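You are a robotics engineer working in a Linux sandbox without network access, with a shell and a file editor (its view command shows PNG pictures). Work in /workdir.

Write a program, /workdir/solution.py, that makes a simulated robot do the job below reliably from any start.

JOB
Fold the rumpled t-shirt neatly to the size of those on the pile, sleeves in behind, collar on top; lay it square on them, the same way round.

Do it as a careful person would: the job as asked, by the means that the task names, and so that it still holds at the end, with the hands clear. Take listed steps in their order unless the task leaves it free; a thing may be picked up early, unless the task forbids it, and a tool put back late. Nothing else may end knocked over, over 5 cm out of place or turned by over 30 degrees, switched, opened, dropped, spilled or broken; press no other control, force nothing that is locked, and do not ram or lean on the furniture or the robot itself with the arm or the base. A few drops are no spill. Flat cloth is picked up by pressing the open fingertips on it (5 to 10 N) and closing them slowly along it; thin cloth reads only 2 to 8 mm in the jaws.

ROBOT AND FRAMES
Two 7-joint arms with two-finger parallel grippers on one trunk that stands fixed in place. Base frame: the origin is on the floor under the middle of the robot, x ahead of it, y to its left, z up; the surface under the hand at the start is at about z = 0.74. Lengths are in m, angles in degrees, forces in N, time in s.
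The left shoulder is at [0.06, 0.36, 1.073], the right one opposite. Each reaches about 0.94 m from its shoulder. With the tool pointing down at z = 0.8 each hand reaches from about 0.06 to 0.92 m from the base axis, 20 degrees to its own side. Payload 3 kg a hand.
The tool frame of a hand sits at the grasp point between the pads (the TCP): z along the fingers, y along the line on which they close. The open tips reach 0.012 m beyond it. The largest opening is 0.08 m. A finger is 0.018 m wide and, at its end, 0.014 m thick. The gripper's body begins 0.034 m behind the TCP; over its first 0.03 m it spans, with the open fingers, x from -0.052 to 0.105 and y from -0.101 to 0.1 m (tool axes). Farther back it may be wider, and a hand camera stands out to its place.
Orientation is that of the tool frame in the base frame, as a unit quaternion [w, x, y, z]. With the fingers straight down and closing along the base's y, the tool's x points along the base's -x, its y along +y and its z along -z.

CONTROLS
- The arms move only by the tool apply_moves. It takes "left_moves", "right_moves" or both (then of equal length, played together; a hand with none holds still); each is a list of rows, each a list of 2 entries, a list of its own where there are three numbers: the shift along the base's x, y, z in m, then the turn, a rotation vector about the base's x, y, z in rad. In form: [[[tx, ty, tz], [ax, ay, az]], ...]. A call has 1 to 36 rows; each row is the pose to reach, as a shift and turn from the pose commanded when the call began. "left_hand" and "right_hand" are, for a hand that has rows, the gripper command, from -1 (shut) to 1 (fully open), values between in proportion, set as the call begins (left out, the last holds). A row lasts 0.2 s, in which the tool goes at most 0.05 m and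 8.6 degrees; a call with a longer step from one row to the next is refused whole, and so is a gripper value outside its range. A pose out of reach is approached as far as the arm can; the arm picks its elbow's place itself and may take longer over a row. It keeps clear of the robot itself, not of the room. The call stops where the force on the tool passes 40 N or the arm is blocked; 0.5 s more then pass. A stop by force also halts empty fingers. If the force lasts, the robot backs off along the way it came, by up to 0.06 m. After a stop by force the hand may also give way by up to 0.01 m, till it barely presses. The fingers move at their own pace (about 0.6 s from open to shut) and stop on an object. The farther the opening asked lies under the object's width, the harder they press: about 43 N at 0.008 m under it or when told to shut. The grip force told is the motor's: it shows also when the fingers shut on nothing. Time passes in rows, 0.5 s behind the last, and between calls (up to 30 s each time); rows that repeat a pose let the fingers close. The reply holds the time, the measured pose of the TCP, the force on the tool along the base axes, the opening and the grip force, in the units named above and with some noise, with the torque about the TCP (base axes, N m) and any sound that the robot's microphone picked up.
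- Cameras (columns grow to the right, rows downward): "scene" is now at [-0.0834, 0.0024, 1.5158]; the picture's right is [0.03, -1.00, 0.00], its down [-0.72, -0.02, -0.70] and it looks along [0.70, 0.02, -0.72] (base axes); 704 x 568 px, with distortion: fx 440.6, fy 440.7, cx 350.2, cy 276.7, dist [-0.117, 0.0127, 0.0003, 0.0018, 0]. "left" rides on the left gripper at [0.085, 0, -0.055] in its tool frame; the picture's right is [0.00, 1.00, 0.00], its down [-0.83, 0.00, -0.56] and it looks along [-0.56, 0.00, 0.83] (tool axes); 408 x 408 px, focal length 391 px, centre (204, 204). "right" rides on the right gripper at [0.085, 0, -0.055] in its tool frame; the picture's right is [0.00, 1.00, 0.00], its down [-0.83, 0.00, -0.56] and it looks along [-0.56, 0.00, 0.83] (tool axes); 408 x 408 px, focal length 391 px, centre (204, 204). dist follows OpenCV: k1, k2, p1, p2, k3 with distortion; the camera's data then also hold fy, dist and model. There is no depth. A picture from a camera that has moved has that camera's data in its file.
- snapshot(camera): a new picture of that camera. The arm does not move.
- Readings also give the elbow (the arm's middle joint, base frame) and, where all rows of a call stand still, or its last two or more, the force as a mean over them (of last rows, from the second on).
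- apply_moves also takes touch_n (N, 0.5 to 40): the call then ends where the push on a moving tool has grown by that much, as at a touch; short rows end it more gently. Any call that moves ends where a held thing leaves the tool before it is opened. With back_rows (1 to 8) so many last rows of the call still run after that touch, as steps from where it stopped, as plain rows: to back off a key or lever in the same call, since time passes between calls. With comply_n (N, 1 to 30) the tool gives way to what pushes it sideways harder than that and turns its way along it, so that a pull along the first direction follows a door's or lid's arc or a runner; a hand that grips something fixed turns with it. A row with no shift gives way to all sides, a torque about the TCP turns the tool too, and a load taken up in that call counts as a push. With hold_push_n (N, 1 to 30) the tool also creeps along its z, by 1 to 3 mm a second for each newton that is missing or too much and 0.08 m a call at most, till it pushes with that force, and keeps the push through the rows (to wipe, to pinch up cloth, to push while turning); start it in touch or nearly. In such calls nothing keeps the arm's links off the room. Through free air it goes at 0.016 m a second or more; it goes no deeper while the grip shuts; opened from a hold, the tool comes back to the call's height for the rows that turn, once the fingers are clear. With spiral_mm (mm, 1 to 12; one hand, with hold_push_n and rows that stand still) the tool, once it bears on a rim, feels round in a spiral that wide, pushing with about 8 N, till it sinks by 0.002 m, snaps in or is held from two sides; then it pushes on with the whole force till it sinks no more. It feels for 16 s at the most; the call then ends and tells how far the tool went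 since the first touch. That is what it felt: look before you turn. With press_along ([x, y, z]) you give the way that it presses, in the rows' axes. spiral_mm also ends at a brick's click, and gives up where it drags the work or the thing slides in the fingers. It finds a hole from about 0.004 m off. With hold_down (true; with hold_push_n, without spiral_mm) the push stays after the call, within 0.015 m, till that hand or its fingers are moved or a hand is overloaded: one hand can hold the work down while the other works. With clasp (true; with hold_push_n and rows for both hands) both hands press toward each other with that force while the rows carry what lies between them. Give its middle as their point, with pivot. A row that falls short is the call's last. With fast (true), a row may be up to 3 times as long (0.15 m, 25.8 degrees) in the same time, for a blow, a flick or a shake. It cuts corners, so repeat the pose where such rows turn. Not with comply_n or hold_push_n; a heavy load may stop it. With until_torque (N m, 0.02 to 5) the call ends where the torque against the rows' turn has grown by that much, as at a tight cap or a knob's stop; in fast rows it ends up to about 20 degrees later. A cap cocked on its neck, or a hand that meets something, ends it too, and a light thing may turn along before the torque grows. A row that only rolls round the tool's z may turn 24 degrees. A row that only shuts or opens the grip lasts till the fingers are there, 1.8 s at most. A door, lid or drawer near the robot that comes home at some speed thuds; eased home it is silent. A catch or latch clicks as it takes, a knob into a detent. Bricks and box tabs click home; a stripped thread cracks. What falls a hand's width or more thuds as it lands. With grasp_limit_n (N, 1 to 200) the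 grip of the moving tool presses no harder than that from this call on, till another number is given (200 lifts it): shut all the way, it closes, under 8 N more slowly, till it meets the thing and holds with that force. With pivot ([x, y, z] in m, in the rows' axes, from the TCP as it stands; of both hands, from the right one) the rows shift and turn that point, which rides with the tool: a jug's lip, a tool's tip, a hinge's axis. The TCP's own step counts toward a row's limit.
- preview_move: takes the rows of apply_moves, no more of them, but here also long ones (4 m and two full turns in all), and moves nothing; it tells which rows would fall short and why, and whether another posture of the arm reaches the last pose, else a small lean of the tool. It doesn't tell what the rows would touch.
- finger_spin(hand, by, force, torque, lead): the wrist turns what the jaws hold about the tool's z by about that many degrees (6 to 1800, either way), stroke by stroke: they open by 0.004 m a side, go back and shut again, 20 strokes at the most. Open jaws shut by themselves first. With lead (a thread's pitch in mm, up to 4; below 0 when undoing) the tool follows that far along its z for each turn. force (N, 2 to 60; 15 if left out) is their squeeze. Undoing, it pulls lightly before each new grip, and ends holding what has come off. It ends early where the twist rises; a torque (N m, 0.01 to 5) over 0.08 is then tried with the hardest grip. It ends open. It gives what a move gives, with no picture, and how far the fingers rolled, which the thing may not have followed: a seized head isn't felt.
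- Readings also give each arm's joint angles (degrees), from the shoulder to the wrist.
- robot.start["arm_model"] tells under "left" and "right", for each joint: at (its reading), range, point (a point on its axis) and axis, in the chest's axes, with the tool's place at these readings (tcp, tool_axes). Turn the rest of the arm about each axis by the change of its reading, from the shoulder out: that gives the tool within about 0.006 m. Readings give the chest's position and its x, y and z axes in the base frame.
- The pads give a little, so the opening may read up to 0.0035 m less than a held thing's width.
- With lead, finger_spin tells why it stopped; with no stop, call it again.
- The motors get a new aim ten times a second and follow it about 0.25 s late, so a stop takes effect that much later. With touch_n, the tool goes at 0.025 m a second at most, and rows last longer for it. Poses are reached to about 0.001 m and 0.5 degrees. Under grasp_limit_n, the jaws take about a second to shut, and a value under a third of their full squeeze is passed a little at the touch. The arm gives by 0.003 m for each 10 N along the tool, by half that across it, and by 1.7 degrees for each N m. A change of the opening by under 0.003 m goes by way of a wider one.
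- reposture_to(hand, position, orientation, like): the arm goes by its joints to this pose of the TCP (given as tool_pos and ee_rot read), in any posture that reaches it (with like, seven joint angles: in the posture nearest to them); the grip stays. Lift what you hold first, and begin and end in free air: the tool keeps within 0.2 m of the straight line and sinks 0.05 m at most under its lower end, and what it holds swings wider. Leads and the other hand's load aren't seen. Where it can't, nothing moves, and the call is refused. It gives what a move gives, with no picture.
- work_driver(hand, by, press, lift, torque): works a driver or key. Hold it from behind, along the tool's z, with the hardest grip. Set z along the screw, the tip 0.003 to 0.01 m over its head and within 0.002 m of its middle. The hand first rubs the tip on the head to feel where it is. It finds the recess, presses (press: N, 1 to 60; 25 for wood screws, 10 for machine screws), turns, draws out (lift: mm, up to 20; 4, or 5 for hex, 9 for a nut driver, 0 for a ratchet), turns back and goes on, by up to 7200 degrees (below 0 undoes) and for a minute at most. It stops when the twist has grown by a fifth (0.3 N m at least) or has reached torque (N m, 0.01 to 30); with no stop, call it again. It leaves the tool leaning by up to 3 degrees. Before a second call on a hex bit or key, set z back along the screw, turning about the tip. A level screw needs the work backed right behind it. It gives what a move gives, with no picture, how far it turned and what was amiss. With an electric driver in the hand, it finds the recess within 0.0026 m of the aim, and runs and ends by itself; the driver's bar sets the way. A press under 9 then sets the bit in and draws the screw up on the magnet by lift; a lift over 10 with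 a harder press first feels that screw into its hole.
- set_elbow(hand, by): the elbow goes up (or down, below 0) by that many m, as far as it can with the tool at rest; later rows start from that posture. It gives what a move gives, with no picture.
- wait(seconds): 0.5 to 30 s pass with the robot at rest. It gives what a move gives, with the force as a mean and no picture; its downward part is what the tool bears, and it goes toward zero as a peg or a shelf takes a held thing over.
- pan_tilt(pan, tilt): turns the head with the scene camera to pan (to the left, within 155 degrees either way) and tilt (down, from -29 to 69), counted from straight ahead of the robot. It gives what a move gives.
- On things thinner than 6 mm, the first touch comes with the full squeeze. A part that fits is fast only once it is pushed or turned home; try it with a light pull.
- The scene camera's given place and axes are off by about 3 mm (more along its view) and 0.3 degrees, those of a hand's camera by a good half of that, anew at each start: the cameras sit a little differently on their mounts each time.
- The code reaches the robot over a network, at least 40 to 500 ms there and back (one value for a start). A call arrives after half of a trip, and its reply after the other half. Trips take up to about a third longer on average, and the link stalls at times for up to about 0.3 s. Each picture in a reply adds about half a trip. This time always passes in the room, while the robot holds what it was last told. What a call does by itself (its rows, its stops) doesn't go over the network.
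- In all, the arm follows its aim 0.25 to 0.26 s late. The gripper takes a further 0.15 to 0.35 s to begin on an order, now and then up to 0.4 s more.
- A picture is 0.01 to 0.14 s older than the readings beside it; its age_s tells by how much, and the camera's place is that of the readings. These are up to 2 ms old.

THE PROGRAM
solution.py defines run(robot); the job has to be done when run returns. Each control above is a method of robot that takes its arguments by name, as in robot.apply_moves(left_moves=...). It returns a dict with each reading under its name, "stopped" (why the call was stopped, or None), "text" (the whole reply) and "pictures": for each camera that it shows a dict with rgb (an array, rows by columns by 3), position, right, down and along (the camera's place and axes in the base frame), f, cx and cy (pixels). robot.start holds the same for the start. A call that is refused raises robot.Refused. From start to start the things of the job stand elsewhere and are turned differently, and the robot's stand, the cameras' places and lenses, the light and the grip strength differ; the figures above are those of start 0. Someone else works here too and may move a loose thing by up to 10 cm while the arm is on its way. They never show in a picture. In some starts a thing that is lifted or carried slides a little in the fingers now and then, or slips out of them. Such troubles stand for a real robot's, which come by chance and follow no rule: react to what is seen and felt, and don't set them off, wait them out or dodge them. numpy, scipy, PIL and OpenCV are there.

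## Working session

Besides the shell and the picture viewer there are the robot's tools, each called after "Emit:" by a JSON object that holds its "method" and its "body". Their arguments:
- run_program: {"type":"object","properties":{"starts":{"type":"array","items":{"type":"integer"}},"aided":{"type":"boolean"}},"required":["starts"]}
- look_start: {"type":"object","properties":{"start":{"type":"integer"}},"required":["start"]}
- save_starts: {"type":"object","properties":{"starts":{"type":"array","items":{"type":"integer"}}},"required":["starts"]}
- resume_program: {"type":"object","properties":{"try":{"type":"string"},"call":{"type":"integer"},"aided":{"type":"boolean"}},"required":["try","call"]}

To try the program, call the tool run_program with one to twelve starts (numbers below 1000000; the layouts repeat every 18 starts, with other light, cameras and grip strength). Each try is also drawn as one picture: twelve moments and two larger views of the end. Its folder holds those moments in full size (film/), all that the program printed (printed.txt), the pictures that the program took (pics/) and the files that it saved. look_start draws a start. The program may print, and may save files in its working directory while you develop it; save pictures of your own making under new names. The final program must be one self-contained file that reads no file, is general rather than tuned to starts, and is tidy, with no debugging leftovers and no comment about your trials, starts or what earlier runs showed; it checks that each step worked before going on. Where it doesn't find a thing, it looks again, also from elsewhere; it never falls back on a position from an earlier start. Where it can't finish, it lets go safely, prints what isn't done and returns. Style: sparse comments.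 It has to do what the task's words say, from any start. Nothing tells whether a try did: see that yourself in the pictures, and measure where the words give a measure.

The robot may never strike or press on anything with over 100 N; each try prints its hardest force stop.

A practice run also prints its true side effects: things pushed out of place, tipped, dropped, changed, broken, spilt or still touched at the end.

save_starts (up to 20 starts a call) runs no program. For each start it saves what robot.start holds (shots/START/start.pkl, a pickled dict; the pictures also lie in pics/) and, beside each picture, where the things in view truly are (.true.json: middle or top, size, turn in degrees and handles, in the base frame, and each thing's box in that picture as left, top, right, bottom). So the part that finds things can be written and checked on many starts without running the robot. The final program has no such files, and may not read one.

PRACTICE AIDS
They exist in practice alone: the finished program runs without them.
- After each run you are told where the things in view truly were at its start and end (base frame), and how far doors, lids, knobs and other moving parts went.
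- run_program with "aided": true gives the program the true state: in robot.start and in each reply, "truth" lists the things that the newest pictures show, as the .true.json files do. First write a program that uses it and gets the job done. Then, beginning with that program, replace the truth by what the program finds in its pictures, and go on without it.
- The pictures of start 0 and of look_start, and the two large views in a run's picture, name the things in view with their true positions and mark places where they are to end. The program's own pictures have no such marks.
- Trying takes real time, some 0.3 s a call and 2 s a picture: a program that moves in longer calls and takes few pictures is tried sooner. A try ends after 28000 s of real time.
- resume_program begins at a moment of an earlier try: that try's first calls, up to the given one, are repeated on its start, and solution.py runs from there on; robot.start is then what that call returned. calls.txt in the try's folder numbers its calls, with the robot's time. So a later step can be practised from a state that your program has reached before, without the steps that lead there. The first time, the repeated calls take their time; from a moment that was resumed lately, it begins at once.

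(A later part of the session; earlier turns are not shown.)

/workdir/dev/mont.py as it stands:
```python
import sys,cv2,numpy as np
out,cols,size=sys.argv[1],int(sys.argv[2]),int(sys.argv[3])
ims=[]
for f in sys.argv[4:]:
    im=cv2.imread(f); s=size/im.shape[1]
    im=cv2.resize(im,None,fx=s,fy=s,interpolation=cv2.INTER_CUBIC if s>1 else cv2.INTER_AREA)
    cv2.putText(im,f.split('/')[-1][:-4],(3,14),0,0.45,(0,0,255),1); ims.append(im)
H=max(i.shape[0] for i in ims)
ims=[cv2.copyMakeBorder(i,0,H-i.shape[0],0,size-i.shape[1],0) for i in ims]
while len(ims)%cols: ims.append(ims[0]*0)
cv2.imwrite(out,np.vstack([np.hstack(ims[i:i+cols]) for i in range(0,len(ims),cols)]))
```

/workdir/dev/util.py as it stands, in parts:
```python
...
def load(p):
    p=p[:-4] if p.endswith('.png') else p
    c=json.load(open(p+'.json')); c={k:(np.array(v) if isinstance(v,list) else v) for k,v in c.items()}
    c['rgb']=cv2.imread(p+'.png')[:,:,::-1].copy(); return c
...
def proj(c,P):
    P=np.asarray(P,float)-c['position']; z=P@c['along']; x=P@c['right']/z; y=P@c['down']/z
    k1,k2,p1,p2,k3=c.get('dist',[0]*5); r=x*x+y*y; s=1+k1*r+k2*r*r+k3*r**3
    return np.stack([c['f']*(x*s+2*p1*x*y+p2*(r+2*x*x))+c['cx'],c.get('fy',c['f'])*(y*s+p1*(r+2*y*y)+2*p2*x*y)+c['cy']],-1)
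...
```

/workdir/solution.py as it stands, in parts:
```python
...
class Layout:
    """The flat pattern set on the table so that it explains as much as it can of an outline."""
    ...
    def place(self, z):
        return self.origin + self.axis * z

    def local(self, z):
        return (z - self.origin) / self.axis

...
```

```bash
cd /workdir; for s in 0 1 5 6 11 12 14 17; do echo "== $s"; grep -v '^\[' runs/010_start$s/log.txt | grep -v '^draw\|^drift'| cut -c1-150; grep '^\[' runs/010_start$s/log.txt | grep -i 'force\|short' | grep -v 'previ' | cut -c1-330; done; python3 dev/mont.py pics/a.png 7 280 runs/010_start{0,1,6,11}/d*.png; ls runs/010_start0
```

```text
== 0
room (0.629-0.333j) 0.398 -0.234 0.394 0.046
layout 0.187 0.198 0.03 0.0
hang print 0.0
lay 0.415 0.272 (0.378+0.046j) (0.79+0.046j)
layout 0.635 0.526 0.082 0.0
pair [('hem', 1), ('hem', -1)]
hang print 0.0
lay 0.304 0.454 (0.378+0.046j) (0.862+0.046j)
layout 0.492 0.719 0.113 0.0
hang print 0.0
lay 0.497 0.254 (0.378+0.046j) (0.772+0.046j)
layout 0.513 0.491 0.076 0.0
[23] apply t=45.5 real=20 stopped in row 7 (right hand): the force on the tool changed by as muc  l:[0.438, 0.258, 1.272] w=2.4 F=[0.5, -1.4, -0.9] e=[-0.02, 0.38, 1.39] r:[0.437, -0.166, 1.27] w=4.3 F=[0.0, 1.3, -0.4] e=[-0.01, -0.36, 1.39]
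[40] apply t=79.0 real=9 stopped in row 5 (right hand): the force on the tool changed by as muc  l:[0.437, 0.202, 1.27] w=3.0 F=[-0.6, -2.8, -0.4] e=[-0.01, 0.37, 1.39] r:[0.437, -0.11, 1.268] w=3.3 F=[0.1, 2.6, -1.5] e=[0.02, -0.35, 1.4]
[66] apply t=133.7 real=16 stopped in row 9 (right hand): the force on the tool changed by as muc  l:[0.439, 0.298, 1.272] w=2.9 F=[-1.3, -2.8, 0.1] e=[-0.03, 0.36, 1.39] r:[0.437, -0.207, 1.271] w=4.1 F=[0.9, 2.3, 0.9] e=[-0.02, -0.35, 1.39]
== 1
room (0.531-0.337j) 0.298 -0.238 0.37 0.042
layout 0.192 0.199 0.03 0.0
hang print 0.001
lay 0.392 0.274 (0.36+0.042j) (0.692+0.042j)
layout 0.402 0.473 0.07 0.0
hang print 0.004
lay 0.506 0.262 (0.36+0.042j) (0.68+0.042j)
layout 0.52 0.553 0.087 0.005
hang print 0.0
lay 0.54 0.302 (0.36+0.042j) (0.72+0.042j)
layout 0.662 0.671 0.104 0.0
[22] apply t=56.4 real=31 stopped in row 9 (left hand): the force on the tool changed by as much  l:[0.421, 0.242, 1.272] w=2.2 F=[-0.5, -1.8, -0.4] e=[-0.03, 0.41, 1.38] r:[0.419, -0.158, 1.271] w=3.5 F=[0.3, 0.3, -0.6] e=[-0.01, -0.37, 1.39]
[48] apply t=125.2 real=17 stopped in row 9 (left hand): the force on the tool changed by as much  l:[0.419, 0.3, 1.272] w=2.6 F=[0.3, -2.2, -0.1] e=[-0.04, 0.42, 1.38] r:[0.419, -0.214, 1.272] w=4.4 F=[0.0, 2.5, 0.0] e=[-0.03, -0.38, 1.39]
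[61] apply t=152.4 real=6 stopped in row 5 (left hand): the force on the tool passed its limit a  l:[0.703, -0.218, 0.755] w=46.5 F=[0.9, 0.4, 0.6] e=[0.3, 0.14, 1.04] r:[0.499, -0.45, 1.141] w=45.7 F=[0.0, -0.2, -0.5] e=[0.02, -0.38, 1.4]
[63] apply t=156.0 real=4 stopped in row 1 (left hand): the force on the tool passed its limit a  l:[0.704, -0.22, 0.755] w=19.6 F=[-0.3, 1.8, 2.3] e=[0.29, 0.14, 1.03] r:[0.499, -0.45, 1.141] w=45.7 F=[0.2, -0.5, -0.4] e=[0.02, -0.38, 1.4]
[75] apply t=189.4 real=20 stopped in row 8 (right hand): the force on the tool changed by as muc  l:[0.421, 0.316, 1.271] w=3.1 F=[0.4, -2.2, 0.6] e=[-0.03, 0.47, 1.37] r:[0.419, -0.232, 1.272] w=4.0 F=[-0.6, 2.3, -0.1] e=[-0.03, -0.39, 1.38]
== 5
room (0.672-0.274j) 0.44 -0.178 0.45 0.102
layout 0.208 0.199 0.03 0.0
TROUBLE the cloth slipped out of a hand
== 6
room (0.48-0.347j) 0.248 -0.246 0.344 0.034
layout 0.191 0.202 0.031 0.0
hang print 0.0
lay 0.473 0.26 (0.36+0.034j) (0.628+0.034j)
layout 0.564 0.495 0.077 0.001
pair [('hem', 1), ('sleeve', 1)]
hang print 0.0
lay 0.366 0.426 (0.36+0.034j) (0.794+0.034j)
layout 0.694 0.875 0.135 0.0
pair [('hem', 1), ('sleeve', 1)]
hang print 0.004
lay 0.367 0.38 (0.36+0.034j) (0.748+0.034j)
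layout 1.178 0.942 0.145 0.005
[23] apply t=43.2 real=18 stopped in row 8 (left hand): the force on the tool changed by as much  l:[0.42, 0.274, 1.27] w=2.5 F=[0.2, -1.5, 0.0] e=[-0.04, 0.41, 1.38] r:[0.417, -0.208, 1.272] w=3.8 F=[0.0, 1.7, -0.5] e=[-0.02, -0.4, 1.39]
[40] apply t=71.0 real=14 stopped in row 7 (left hand): the force on the tool changed by as much  l:[0.42, 0.22, 1.27] w=3.4 F=[0.2, -2.1, -0.2] e=[-0.02, 0.41, 1.39] r:[0.419, -0.154, 1.27] w=3.3 F=[-0.4, 2.5, -0.3] e=[-0.01, -0.39, 1.39]
[58] apply t=103.9 real=11 stopped in row 8 (left hand): the force on the tool changed by as much  l:[0.42, 0.22, 1.27] w=3.5 F=[-0.3, -2.8, 0.6] e=[-0.02, 0.41, 1.38] r:[0.419, -0.154, 1.269] w=4.2 F=[0.1, 2.0, 0.6] e=[-0.01, -0.38, 1.39]
== 11
room (0.628-0.49j) 0.396 -0.39 0.244 -0.036
layout 0.203 0.202 0.031 0.0
hang print 0.0
lay 0.424 0.268 (0.376-0.036j) (0.784-0.036j)
layout 0.566 0.514 0.083 0.0
pair [('hem', 1), ('hem', -1)]
hang print 0.0
lay 0.296 0.436 (0.376-0.036j) (0.862-0.036j)
layout 0.757 0.847 0.131 0.0
hang print 0.0
lay 0.51 0.298 (0.376-0.036j) (0.814-0.036j)
layout 0.558 0.631 0.101 0.0
[23] apply t=47.0 real=20 stopped in row 7 (left hand): the force on the tool changed by as much  l:[0.436, 0.179, 1.271] w=2.8 F=[-0.2, -2.4, -0.4] e=[-0.0, 0.39, 1.39] r:[0.436, -0.252, 1.271] w=4.1 F=[0.0, 1.6, -0.2] e=[-0.03, -0.36, 1.39]
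[41] apply t=86.5 real=10 stopped in row 5 (right hand): the force on the tool changed by as muc  l:[0.435, 0.116, 1.268] w=3.1 F=[-0.6, -2.1, -0.2] e=[0.02, 0.37, 1.4] r:[0.435, -0.188, 1.269] w=3.6 F=[-0.1, 2.9, 0.1] e=[-0.01, -0.36, 1.39]
[69] apply t=150.4 real=19 stopped in row 10 (left hand): the force on the tool changed by as muc  l:[0.439, 0.221, 1.271] w=3.7 F=[-0.8, -1.3, 0.0] e=[-0.02, 0.37, 1.39] r:[0.435, -0.297, 1.272] w=3.2 F=[0.2, 2.3, -0.5] e=[-0.03, -0.36, 1.39]
== 12
room (0.574-0.336j) 0.344 -0.238 0.348 0.042
layout 0.203 0.199 0.03 0.0
hang print 0.0
lay 0.417 0.268 (0.36+0.042j) (0.732+0.042j)
layout 0.571 0.519 0.084 0.0
pair [('hem', 1), ('hem', -1)]
hang print 0.0
lay 0.296 0.43 (0.36+0.042j) (0.86+0.042j)
layout 0.827 0.869 0.135 0.0
pair [('hem', 1), ('hem', -1)]
hang print 0.0
lay 0.306 0.428 (0.36+0.042j) (0.858+0.042j)
layout 0.676 0.853 0.126 0.0
[22] apply t=40.7 real=18 stopped in row 7 (left hand): the force on the tool changed by as much  l:[0.422, 0.255, 1.271] w=2.1 F=[0.1, -1.9, -0.5] e=[-0.04, 0.39, 1.38] r:[0.42, -0.171, 1.268] w=4.8 F=[0.6, 2.2, 0.2] e=[-0.02, -0.37, 1.39]
[39] apply t=72.0 real=8 stopped in row 5 (left hand): the force on the tool changed by as much  l:[0.418, 0.194, 1.268] w=2.6 F=[0.2, -2.7, 0.5] e=[-0.03, 0.37, 1.39] r:[0.419, -0.11, 1.269] w=4.5 F=[-0.1, 3.6, -0.6] e=[-0.0, -0.36, 1.39]
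[55] apply t=95.5 real=8 stopped in row 1 (left hand): the force on the tool passed its limit a  l:[0.888, 0.194, 0.755] w=1.8 F=[-2.0, -0.1, 4.1] e=[0.38, 0.29, 1.07] r:[0.875, -0.091, 0.76] w=3.9 F=[-0.8, 0.3, 1.6] e=[0.38, -0.3, 1.06]
[57] apply t=104.2 real=11 stopped in row 5 (left hand): the force on the tool changed by as much  l:[0.419, 0.198, 1.271] w=2.0 F=[-0.3, -1.5, -0.2] e=[-0.04, 0.35, 1.38] r:[0.42, -0.116, 1.271] w=4.0 F=[0.3, 1.7, -0.4] e=[0.0, -0.36, 1.39]
== 14
room (0.531-0.282j) 0.296 -0.182 0.4 0.098
layout 0.218 0.205 0.031 0.0
hang print 0.0
lay 0.34 0.234 (0.36+0.098j) (0.65+0.098j)
layout 0.34 0.381 0.057 0.0
hang print 0.0
lay 0.455 0.326 (0.36+0.098j) (0.742+0.098j)
layout 0.745 0.661 0.103 0.0
pair [('hem', 1), ('hem', -1)]
hang print 0.006
lay 0.306 0.414 (0.36+0.098j) (0.83+0.098j)
layout 0.728 0.851 0.126 0.006
[22] apply t=43.3 real=32 stopped in row 9 (left hand): the force on the tool changed by as much  l:[0.42, 0.273, 1.272] w=3.3 F=[-0.2, -2.4, -0.7] e=[-0.04, 0.41, 1.38] r:[0.42, -0.075, 1.27] w=4.3 F=[0.3, 3.1, -0.4] e=[0.02, -0.35, 1.4]
[47] apply t=93.3 real=19 stopped in row 8 (left hand): the force on the tool changed by as much  l:[0.42, 0.329, 1.272] w=3.8 F=[0.1, -1.9, -0.8] e=[-0.04, 0.44, 1.38] r:[0.42, -0.134, 1.271] w=4.6 F=[0.5, 3.1, -0.8] e=[-0.01, -0.36, 1.39]
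[64] apply t=121.1 real=7 stopped in row 5 (left hand): the force on the tool changed by as much  l:[0.419, 0.255, 1.269] w=4.1 F=[-0.1, -2.9, -0.1] e=[-0.02, 0.45, 1.38] r:[0.419, -0.059, 1.268] w=4.0 F=[0.2, 2.7, -0.5] e=[0.02, -0.34, 1.4]
== 17
room (0.58-0.022j) 0.348 0.074 0.712 0.354
layout 0.199 0.195 0.03 0.0
TROUBLE the cloth slipped out of a hand
[20] apply t=43.5 real=11 stopped in row 1 (right hand): the force on the tool passed its limit   l:[0.508, 0.615, 0.858] w=3.6 F=[0.9, -0.7, 0.0] e=[0.22, 0.4, 1.35] r:[0.579, 0.254, 0.754] w=4.6 F=[-2.6, -0.8, 1.0] e=[0.3, -0.14, 1.1]
[22] apply t=50.0 real=23 stopped in row 7 (left hand): the force on the tool changed by as much  l:[0.42, 0.569, 1.272] w=0.1 F=[-0.3, 0.9, 1.3] e=[-0.0, 0.4, 1.39] r:[0.42, 0.138, 1.272] w=4.3 F=[0.6, 0.0, -1.1] e=[0.14, -0.27, 1.38]
calls.txt
d01_survey.npz
d01_survey.png
d02_tip.npz
d02_tip.png
d03_survey.npz
d03_survey.png
d04_survey.npz
d04_survey.png
d05_tip.npz
d05_tip.png
d06_survey.npz
d06_survey.png
film
film.png
log.txt
pics
printed.txt
solution.py
```

View /workdir/pics/a.png

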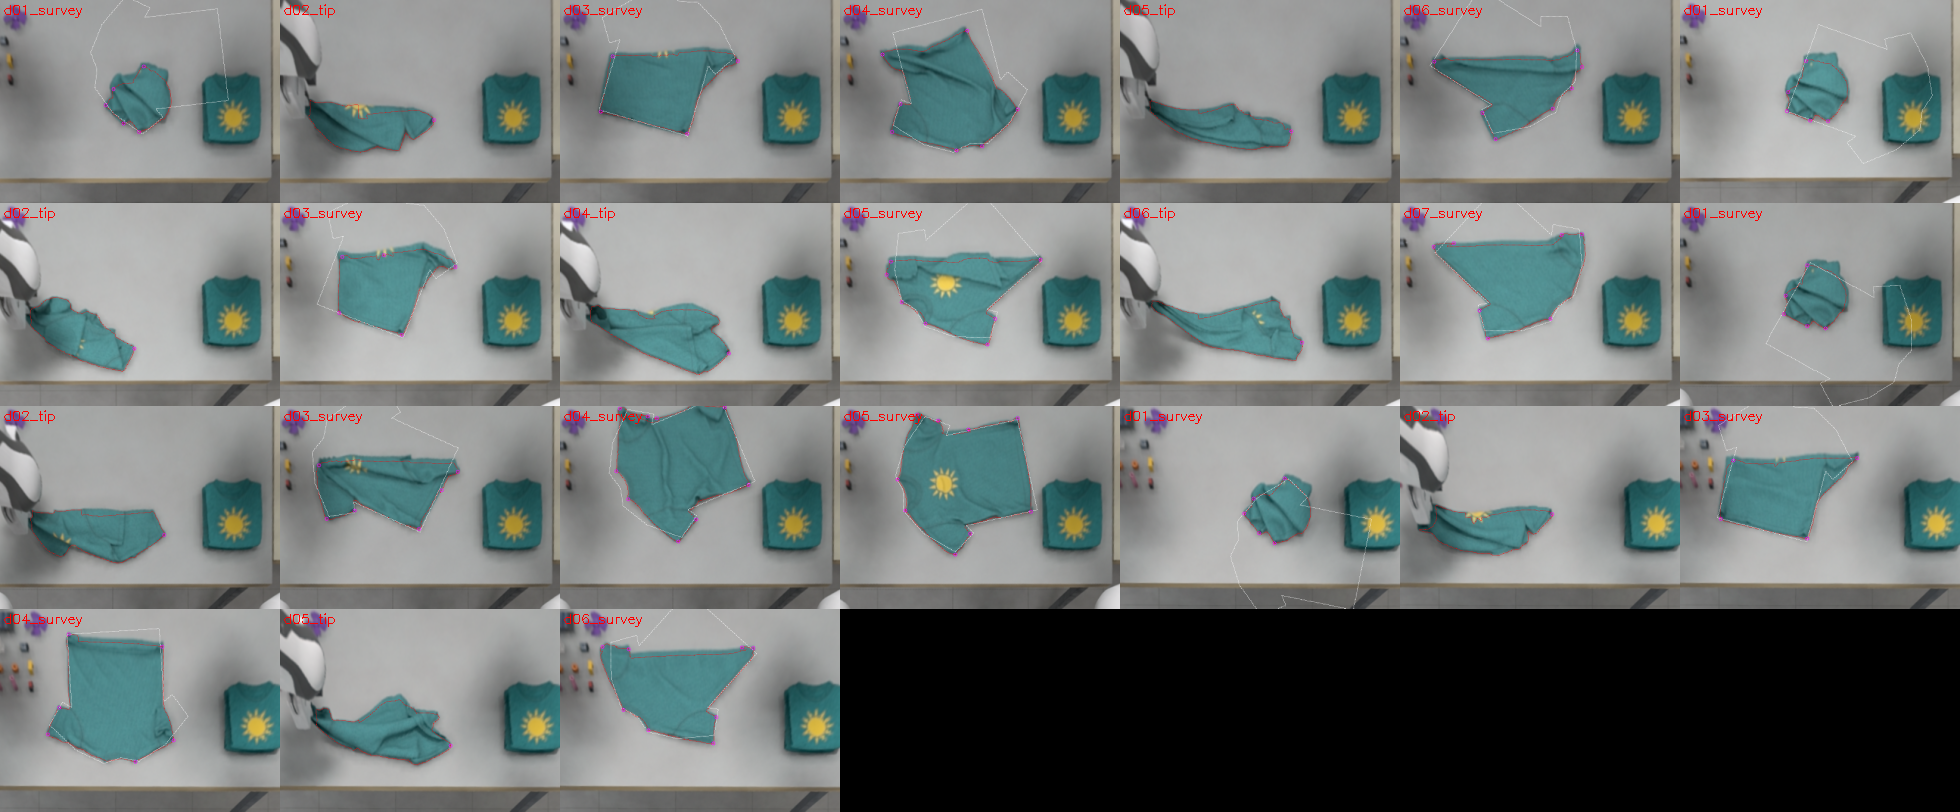

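```bash
cd /workdir; python3 dev/mont.py pics/a.png 5 380 runs/010_start{12,14,5,17}/d*.png; python3 dev/mont.py pics/b.png 3 660 runs/010_start6/d05*.png runs/010_start6/d04*.png runs/010_start11/d04*.png runs/010_start12/d04*.png runs/010_start12/d05*.png runs/010_start14/d06*.png
```

```text
(no output)
```

View /workdir/pics/a.png

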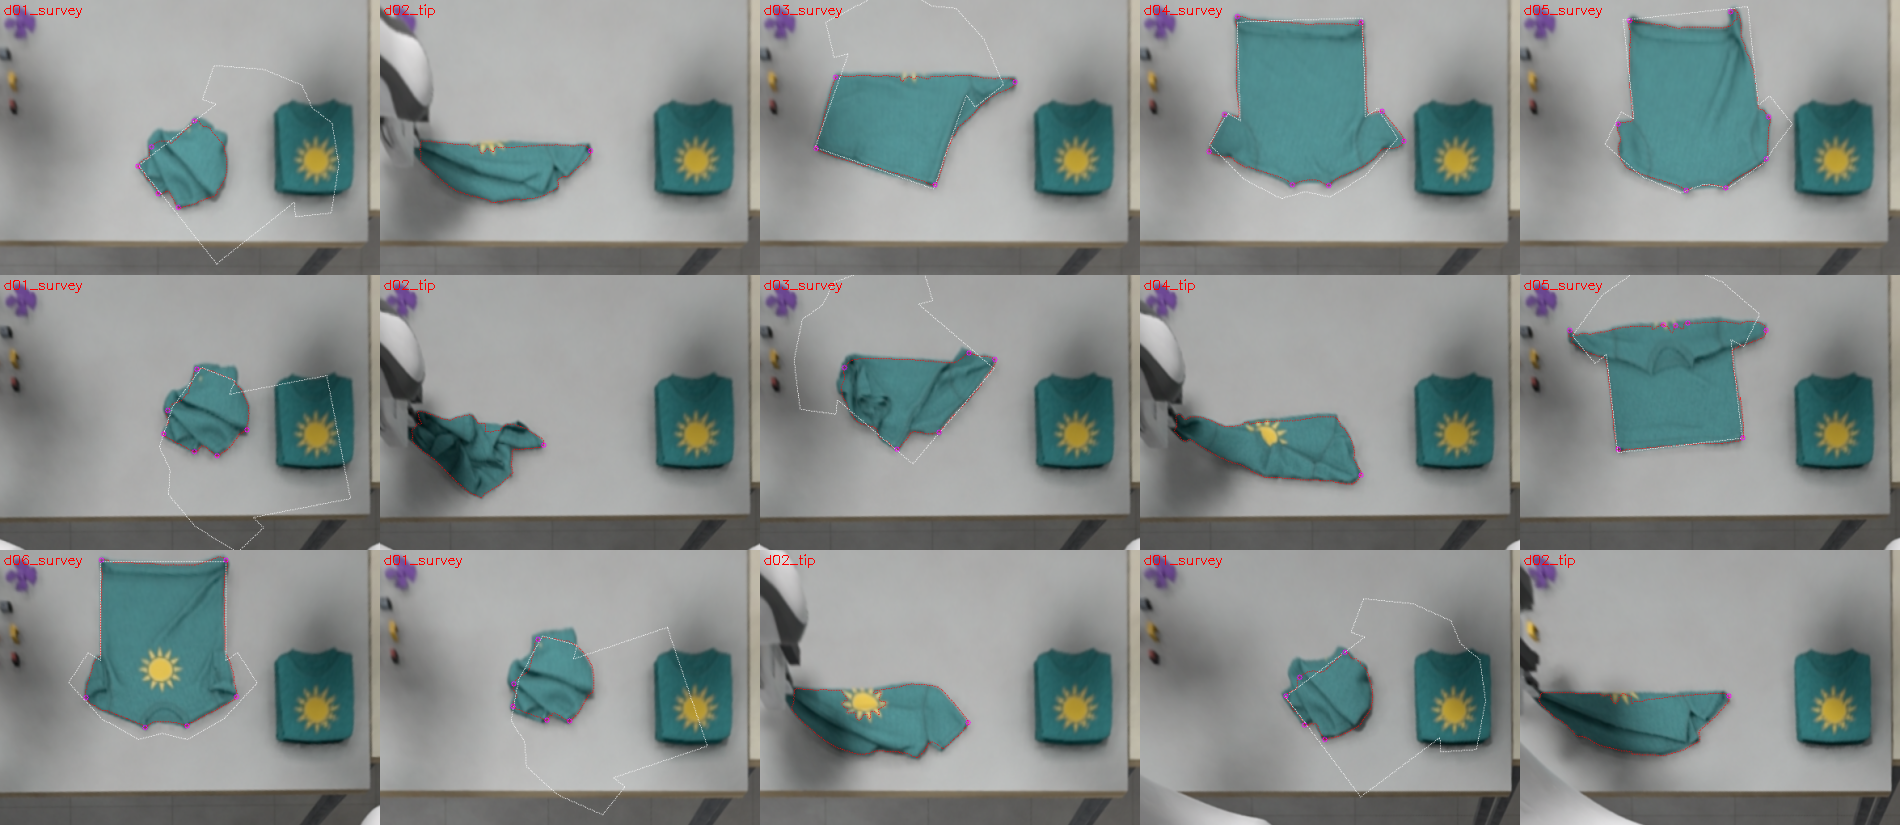

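View /workdir/pics/b.png

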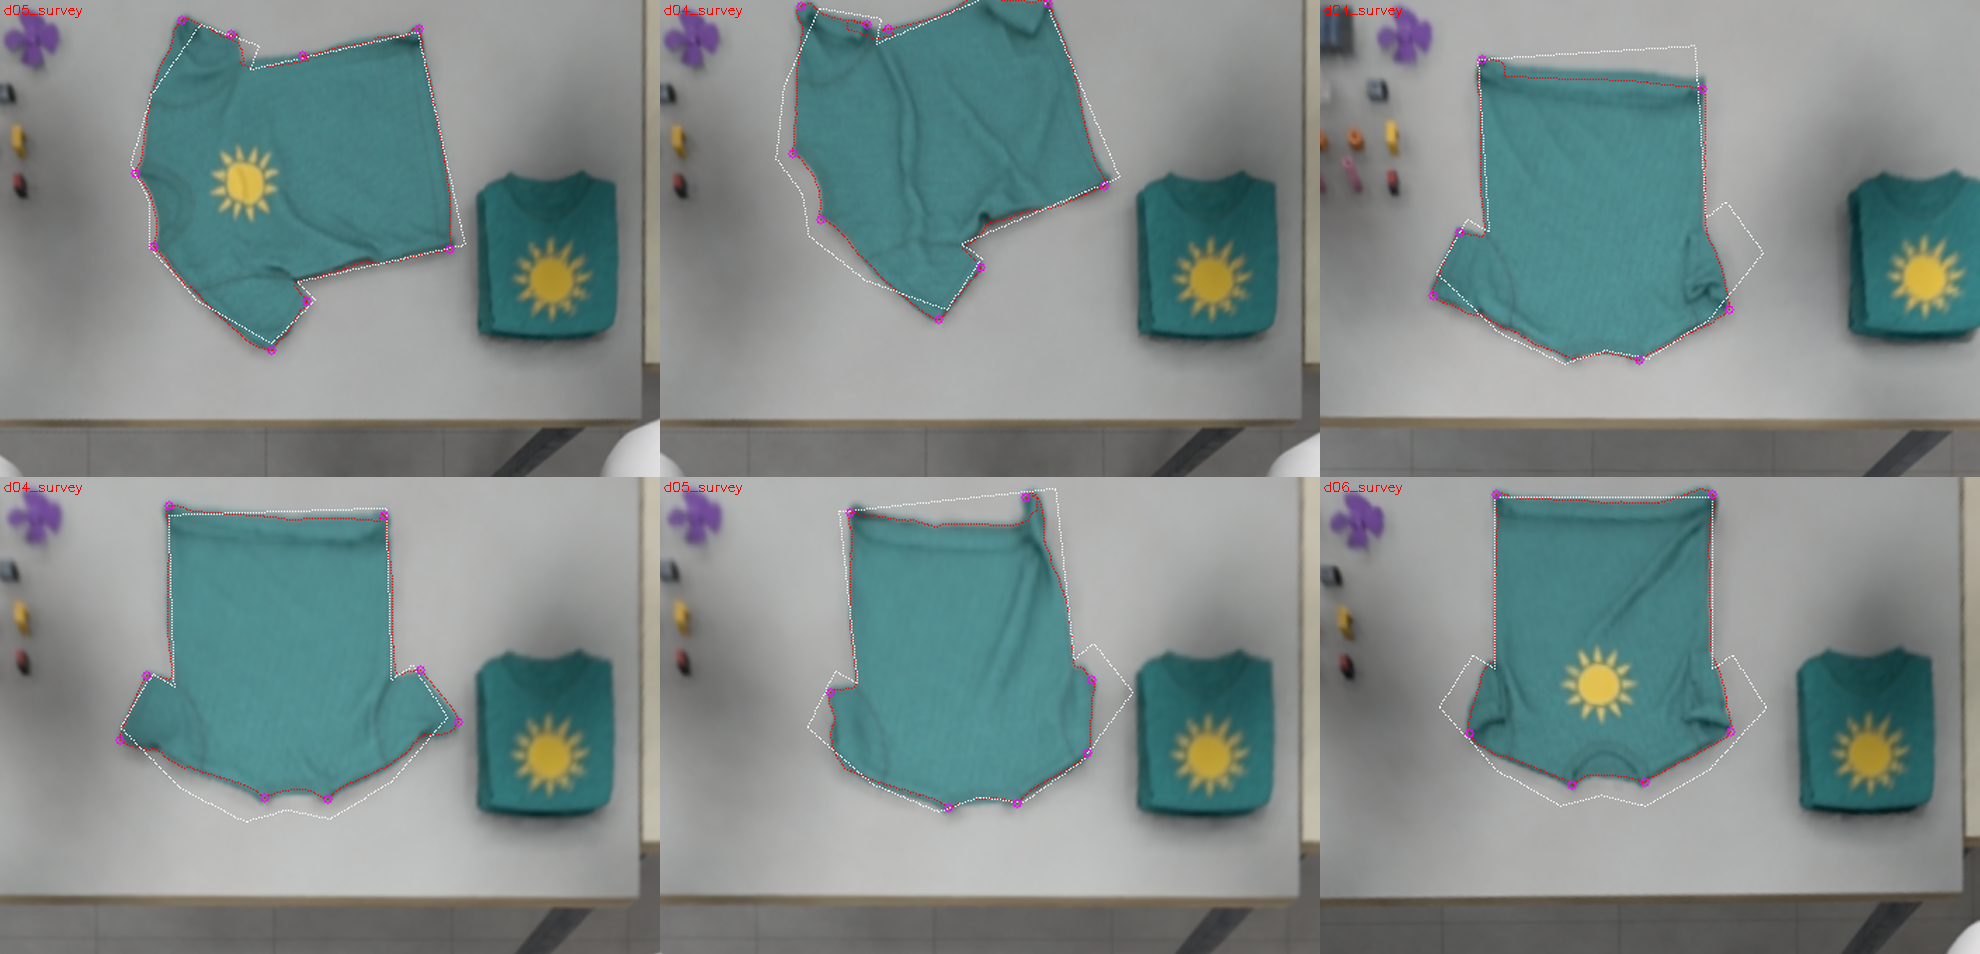

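```bash
cd /workdir; ls runs/010_start12/pics | grep png | tr '\n' ' '; grep -n 'draw' runs/010_start12/log.txt; grep -n draw runs/010_start14/log.txt; ls runs/010_start14/pics | grep png | tr '\n' ' '; sed -n 1,70p runs/010_start12/calls.txt | cut -c1-100
```

```text
000_left.png 000_right.png 000_scene.png 001_scene.png 003_scene.png 004_left.png 005_right.png 009_left.png 017_scene.png 018_right.png 020_right.png 028_scene.png 035_scene.png 036_left.png 037_right.png 040_left.png 041_right.png 050_scene.png 057_scene.png 058_left.png 059_right.png 063_left.png 064_right.png 073_scene.png 080_scene.png 081_left.png 082_right.png 4:draw 1 survey after call 5
13:draw 2 tip after call 15
28:draw 3 survey after call 30
46:draw 4 survey after call 47
65:draw 5 survey after call 65
4:draw 1 survey after call 5
13:draw 2 tip after call 15
28:draw 3 survey after call 30
37:draw 4 tip after call 40
52:draw 5 survey after call 55
70:draw 6 survey after call 72
000_left.png 000_right.png 000_scene.png 001_scene.png 003_scene.png 004_left.png 005_right.png 009_left.png 017_scene.png 018_right.png 020_right.png 028_scene.png 034_scene.png 035_left.png 036_right.png 040_left.png 048_scene.png 049_right.png 051_right.png 059_scene.png 066_scene.png 067_left.png 068_right.png 071_left.png 072_right.png 080_scene.png 086_scene.png 087_left.png 088_right.png 1 0.1 s snapshot
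2 3.8 s apply_moves
3 3.9 s snapshot
4 4.2 s snapshot
5 4.4 s snapshot
6 7.0 s apply_moves
7 10.5 s apply_moves
8 10.6 s snapshot
9 12.8 s apply_moves
10 14.4 s apply_moves
11 16.8 s apply_moves
12 24.0 s apply_moves
13 25.8 s apply_moves
14 25.8 s snapshot
15 26.1 s snapshot
16 28.5 s apply_moves
17 28.6 s snapshot
18 30.0 s apply_moves
19 31.7 s apply_moves
20 34.3 s apply_moves
21 38.1 s apply_moves
22 40.7 s apply_moves
23 40.8 s snapshot
24 45.9 s apply_moves
25 47.6 s apply_moves
26 48.6 s apply_moves
27 52.0 s apply_moves
28 52.1 s snapshot
29 52.3 s snapshot
30 52.5 s snapshot
31 53.1 s preview_move
32 56.3 s apply_moves
33 56.4 s snapshot
34 56.7 s snapshot
35 58.2 s apply_moves
36 59.8 s apply_moves
37 66.2 s apply_moves
38 70.0 s apply_moves
39 72.0 s apply_moves
40 72.1 s snapshot
41 77.7 s apply_moves
42 79.6 s apply_moves
43 80.6 s apply_moves
44 83.6 s apply_moves
45 83.7 s snapshot
46 83.9 s snapshot
47 84.2 s snapshot
48 84.8 s preview_move
49 88.8 s apply_moves
50 88.8 s snapshot
51 89.1 s snapshot
52 90.7 s apply_moves
53 92.3 s apply_moves
54 93.9 s apply_moves
55 95.5 s apply_moves
56 102.2 s apply_moves
57 104.2 s apply_moves
58 104.3 s snapshot
59 110.0 s apply_moves
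60 112.1 s apply_moves
61 113.0 s apply_moves
62 116.8 s apply_moves
63 116.9 s snapshot
64 117.2 s snapshot
65 117.5 s snapshot
```

```bash
cd /workdir; python3 dev/mont.py pics/a.png 4 490 runs/010_start12/pics/{050_scene,058_left,059_right,063_left,064_right,073_scene}.png runs/010_start14/pics/{080_scene,087_left,088_right}.png runs/010_start0/pics/0{50,51,52,49}_scene.png 2>/dev/null || ls runs/010_start0/pics | grep scene.png
```

```text
000_scene.png
001_scene.png
003_scene.png
018_scene.png
029_scene.png
036_scene.png
051_scene.png
058_scene.png
073_scene.png
084_scene.png
090_scene.png
```

```bash
cd /workdir; python3 dev/mont.py pics/a.png 4 490 runs/010_start12/pics/{050_scene,058_left,059_right,063_left,064_right,073_scene}.png runs/010_start14/pics/{080_scene,087_left,088_right}.png runs/010_start0/pics/051_scene.png runs/010_start6/pics/0{5,7}*_scene.png | head; ls runs/010_start6/pics | grep scene.png
```

```text
000_scene.png
001_scene.png
003_scene.png
017_scene.png
029_scene.png
035_scene.png
049_scene.png
055_scene.png
071_scene.png
077_scene.png
```

View /workdir/pics/a.png

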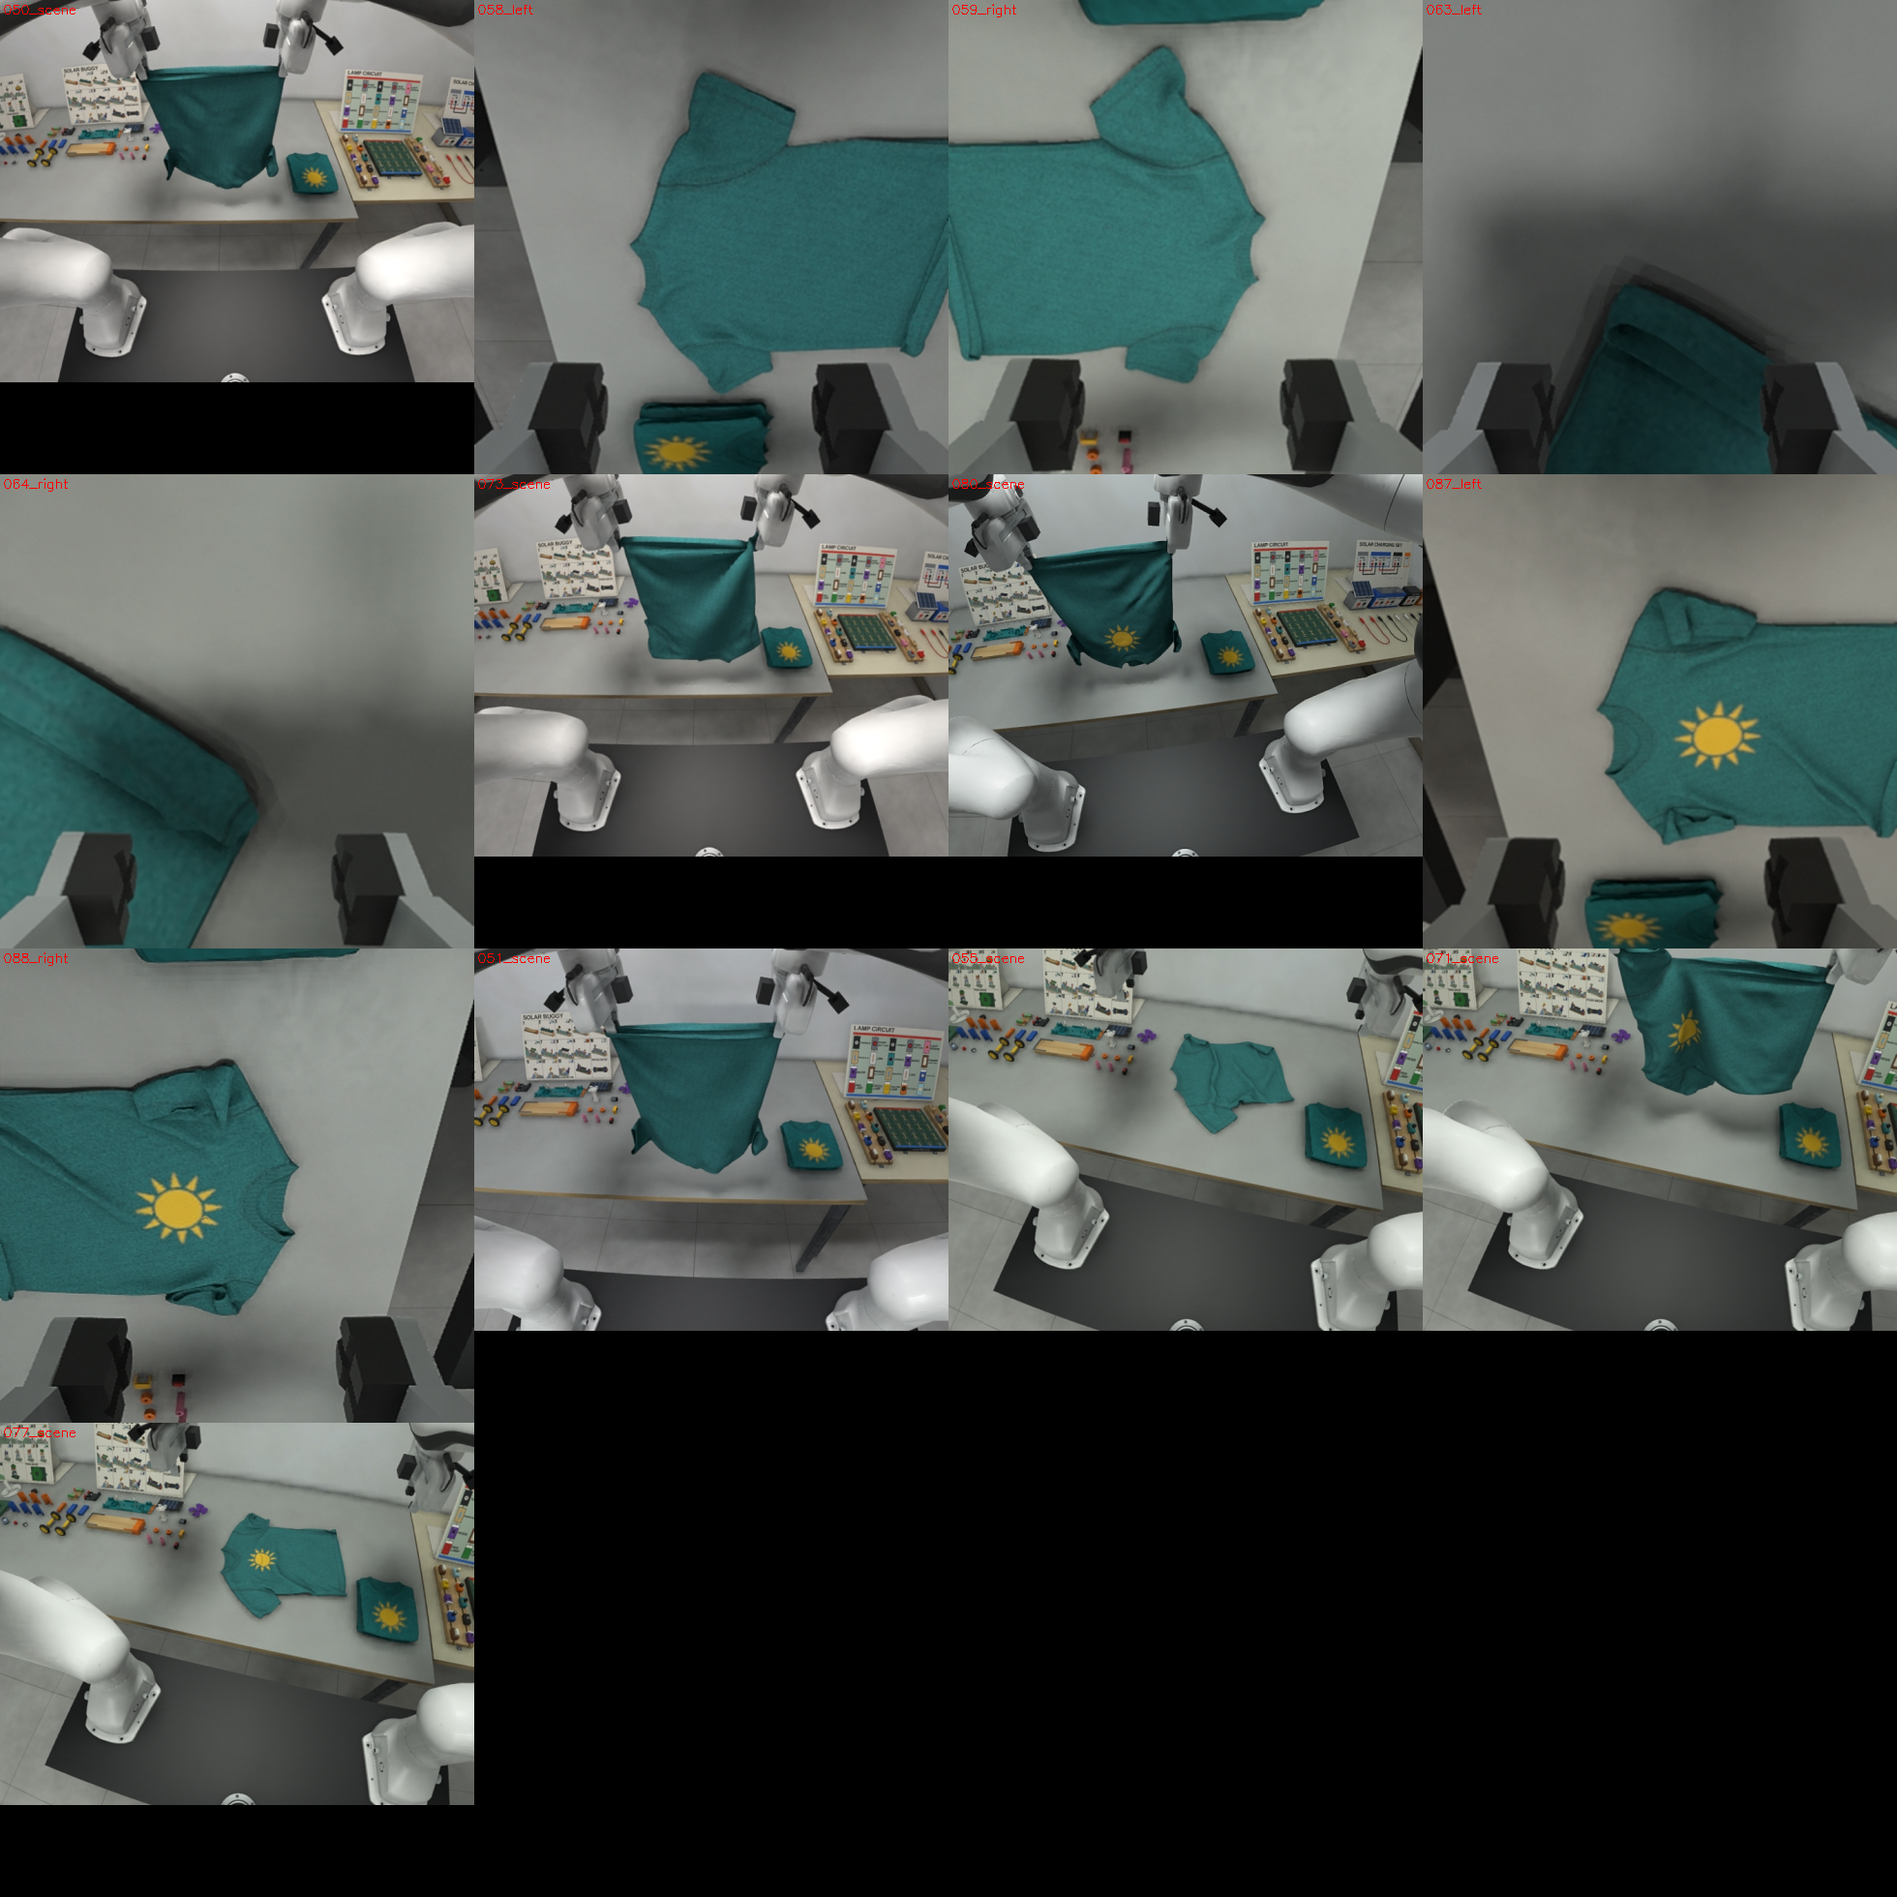

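```bash
cd /workdir; cat > /tmp/c.py <<'E'
import sys; sys.path.insert(0,'/workdir'); sys.path.insert(0,'/workdir/dev')
import solution as S, numpy as np, cv2, util
ims=[]
for run,names,npz in (('010_start6',['077_scene','078_left','079_right'],'d05_survey'),('010_start12',['057_scene','058_left','059_right'],'d04_survey')):
    m=np.load(f'runs/{run}/{npz}.npz')['shirt']; L=S.Layout(m)
    print([np.round(L.local(c[0]),3) for c in L.corners])
    for n in names:
        c=util.load(f'runs/{run}/pics/{n}')
        u=np.arange(0.47,-0.04,-0.001)[:,None]+1j*np.arange(0.27,-0.27,-0.001)
        P=L.place(u); uv=util.proj(c,np.dstack([P.real,P.imag,np.full(P.shape,0.745)])).astype(np.float32)
        im=util.gam(cv2.remap(c['rgb'],uv[...,0],uv[...,1],cv2.INTER_CUBIC)[:,:,::-1].copy())
        for x in np.arange(0,0.46,0.05):
            for y in np.arange(-0.25,0.26,0.05): cv2.drawMarker(im,(int(round((0.27-y)*1000)),int(round((0.47-x)*1000))),(0,0,255),cv2.MARKER_CROSS,4)
        ims.append(im)
cv2.imwrite('pics/a.png',np.vstack([np.hstack(ims[:3]),np.hstack(ims[3:])]))
E
python3 /tmp/c.py
```

```text
[np.complex128(0.237+0.184j), np.complex128(0.023+0.156j), np.complex128(-0.002-0.159j), np.complex128(0.168-0.158j), np.complex128(0.26-0.21j), np.complex128(0.325-0.245j), np.complex128(0.436-0.047j), np.complex128(0.433+0.06j), np.complex128(0.301+0.242j)]
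[np.complex128(0.411+0.058j), np.complex128(0.307+0.248j), np.complex128(0.232+0.197j), np.complex128(0.01+0.152j), np.complex128(-0.013-0.154j), np.complex128(0.228-0.194j), np.complex128(0.318-0.234j), np.complex128(0.406-0.032j)]
```

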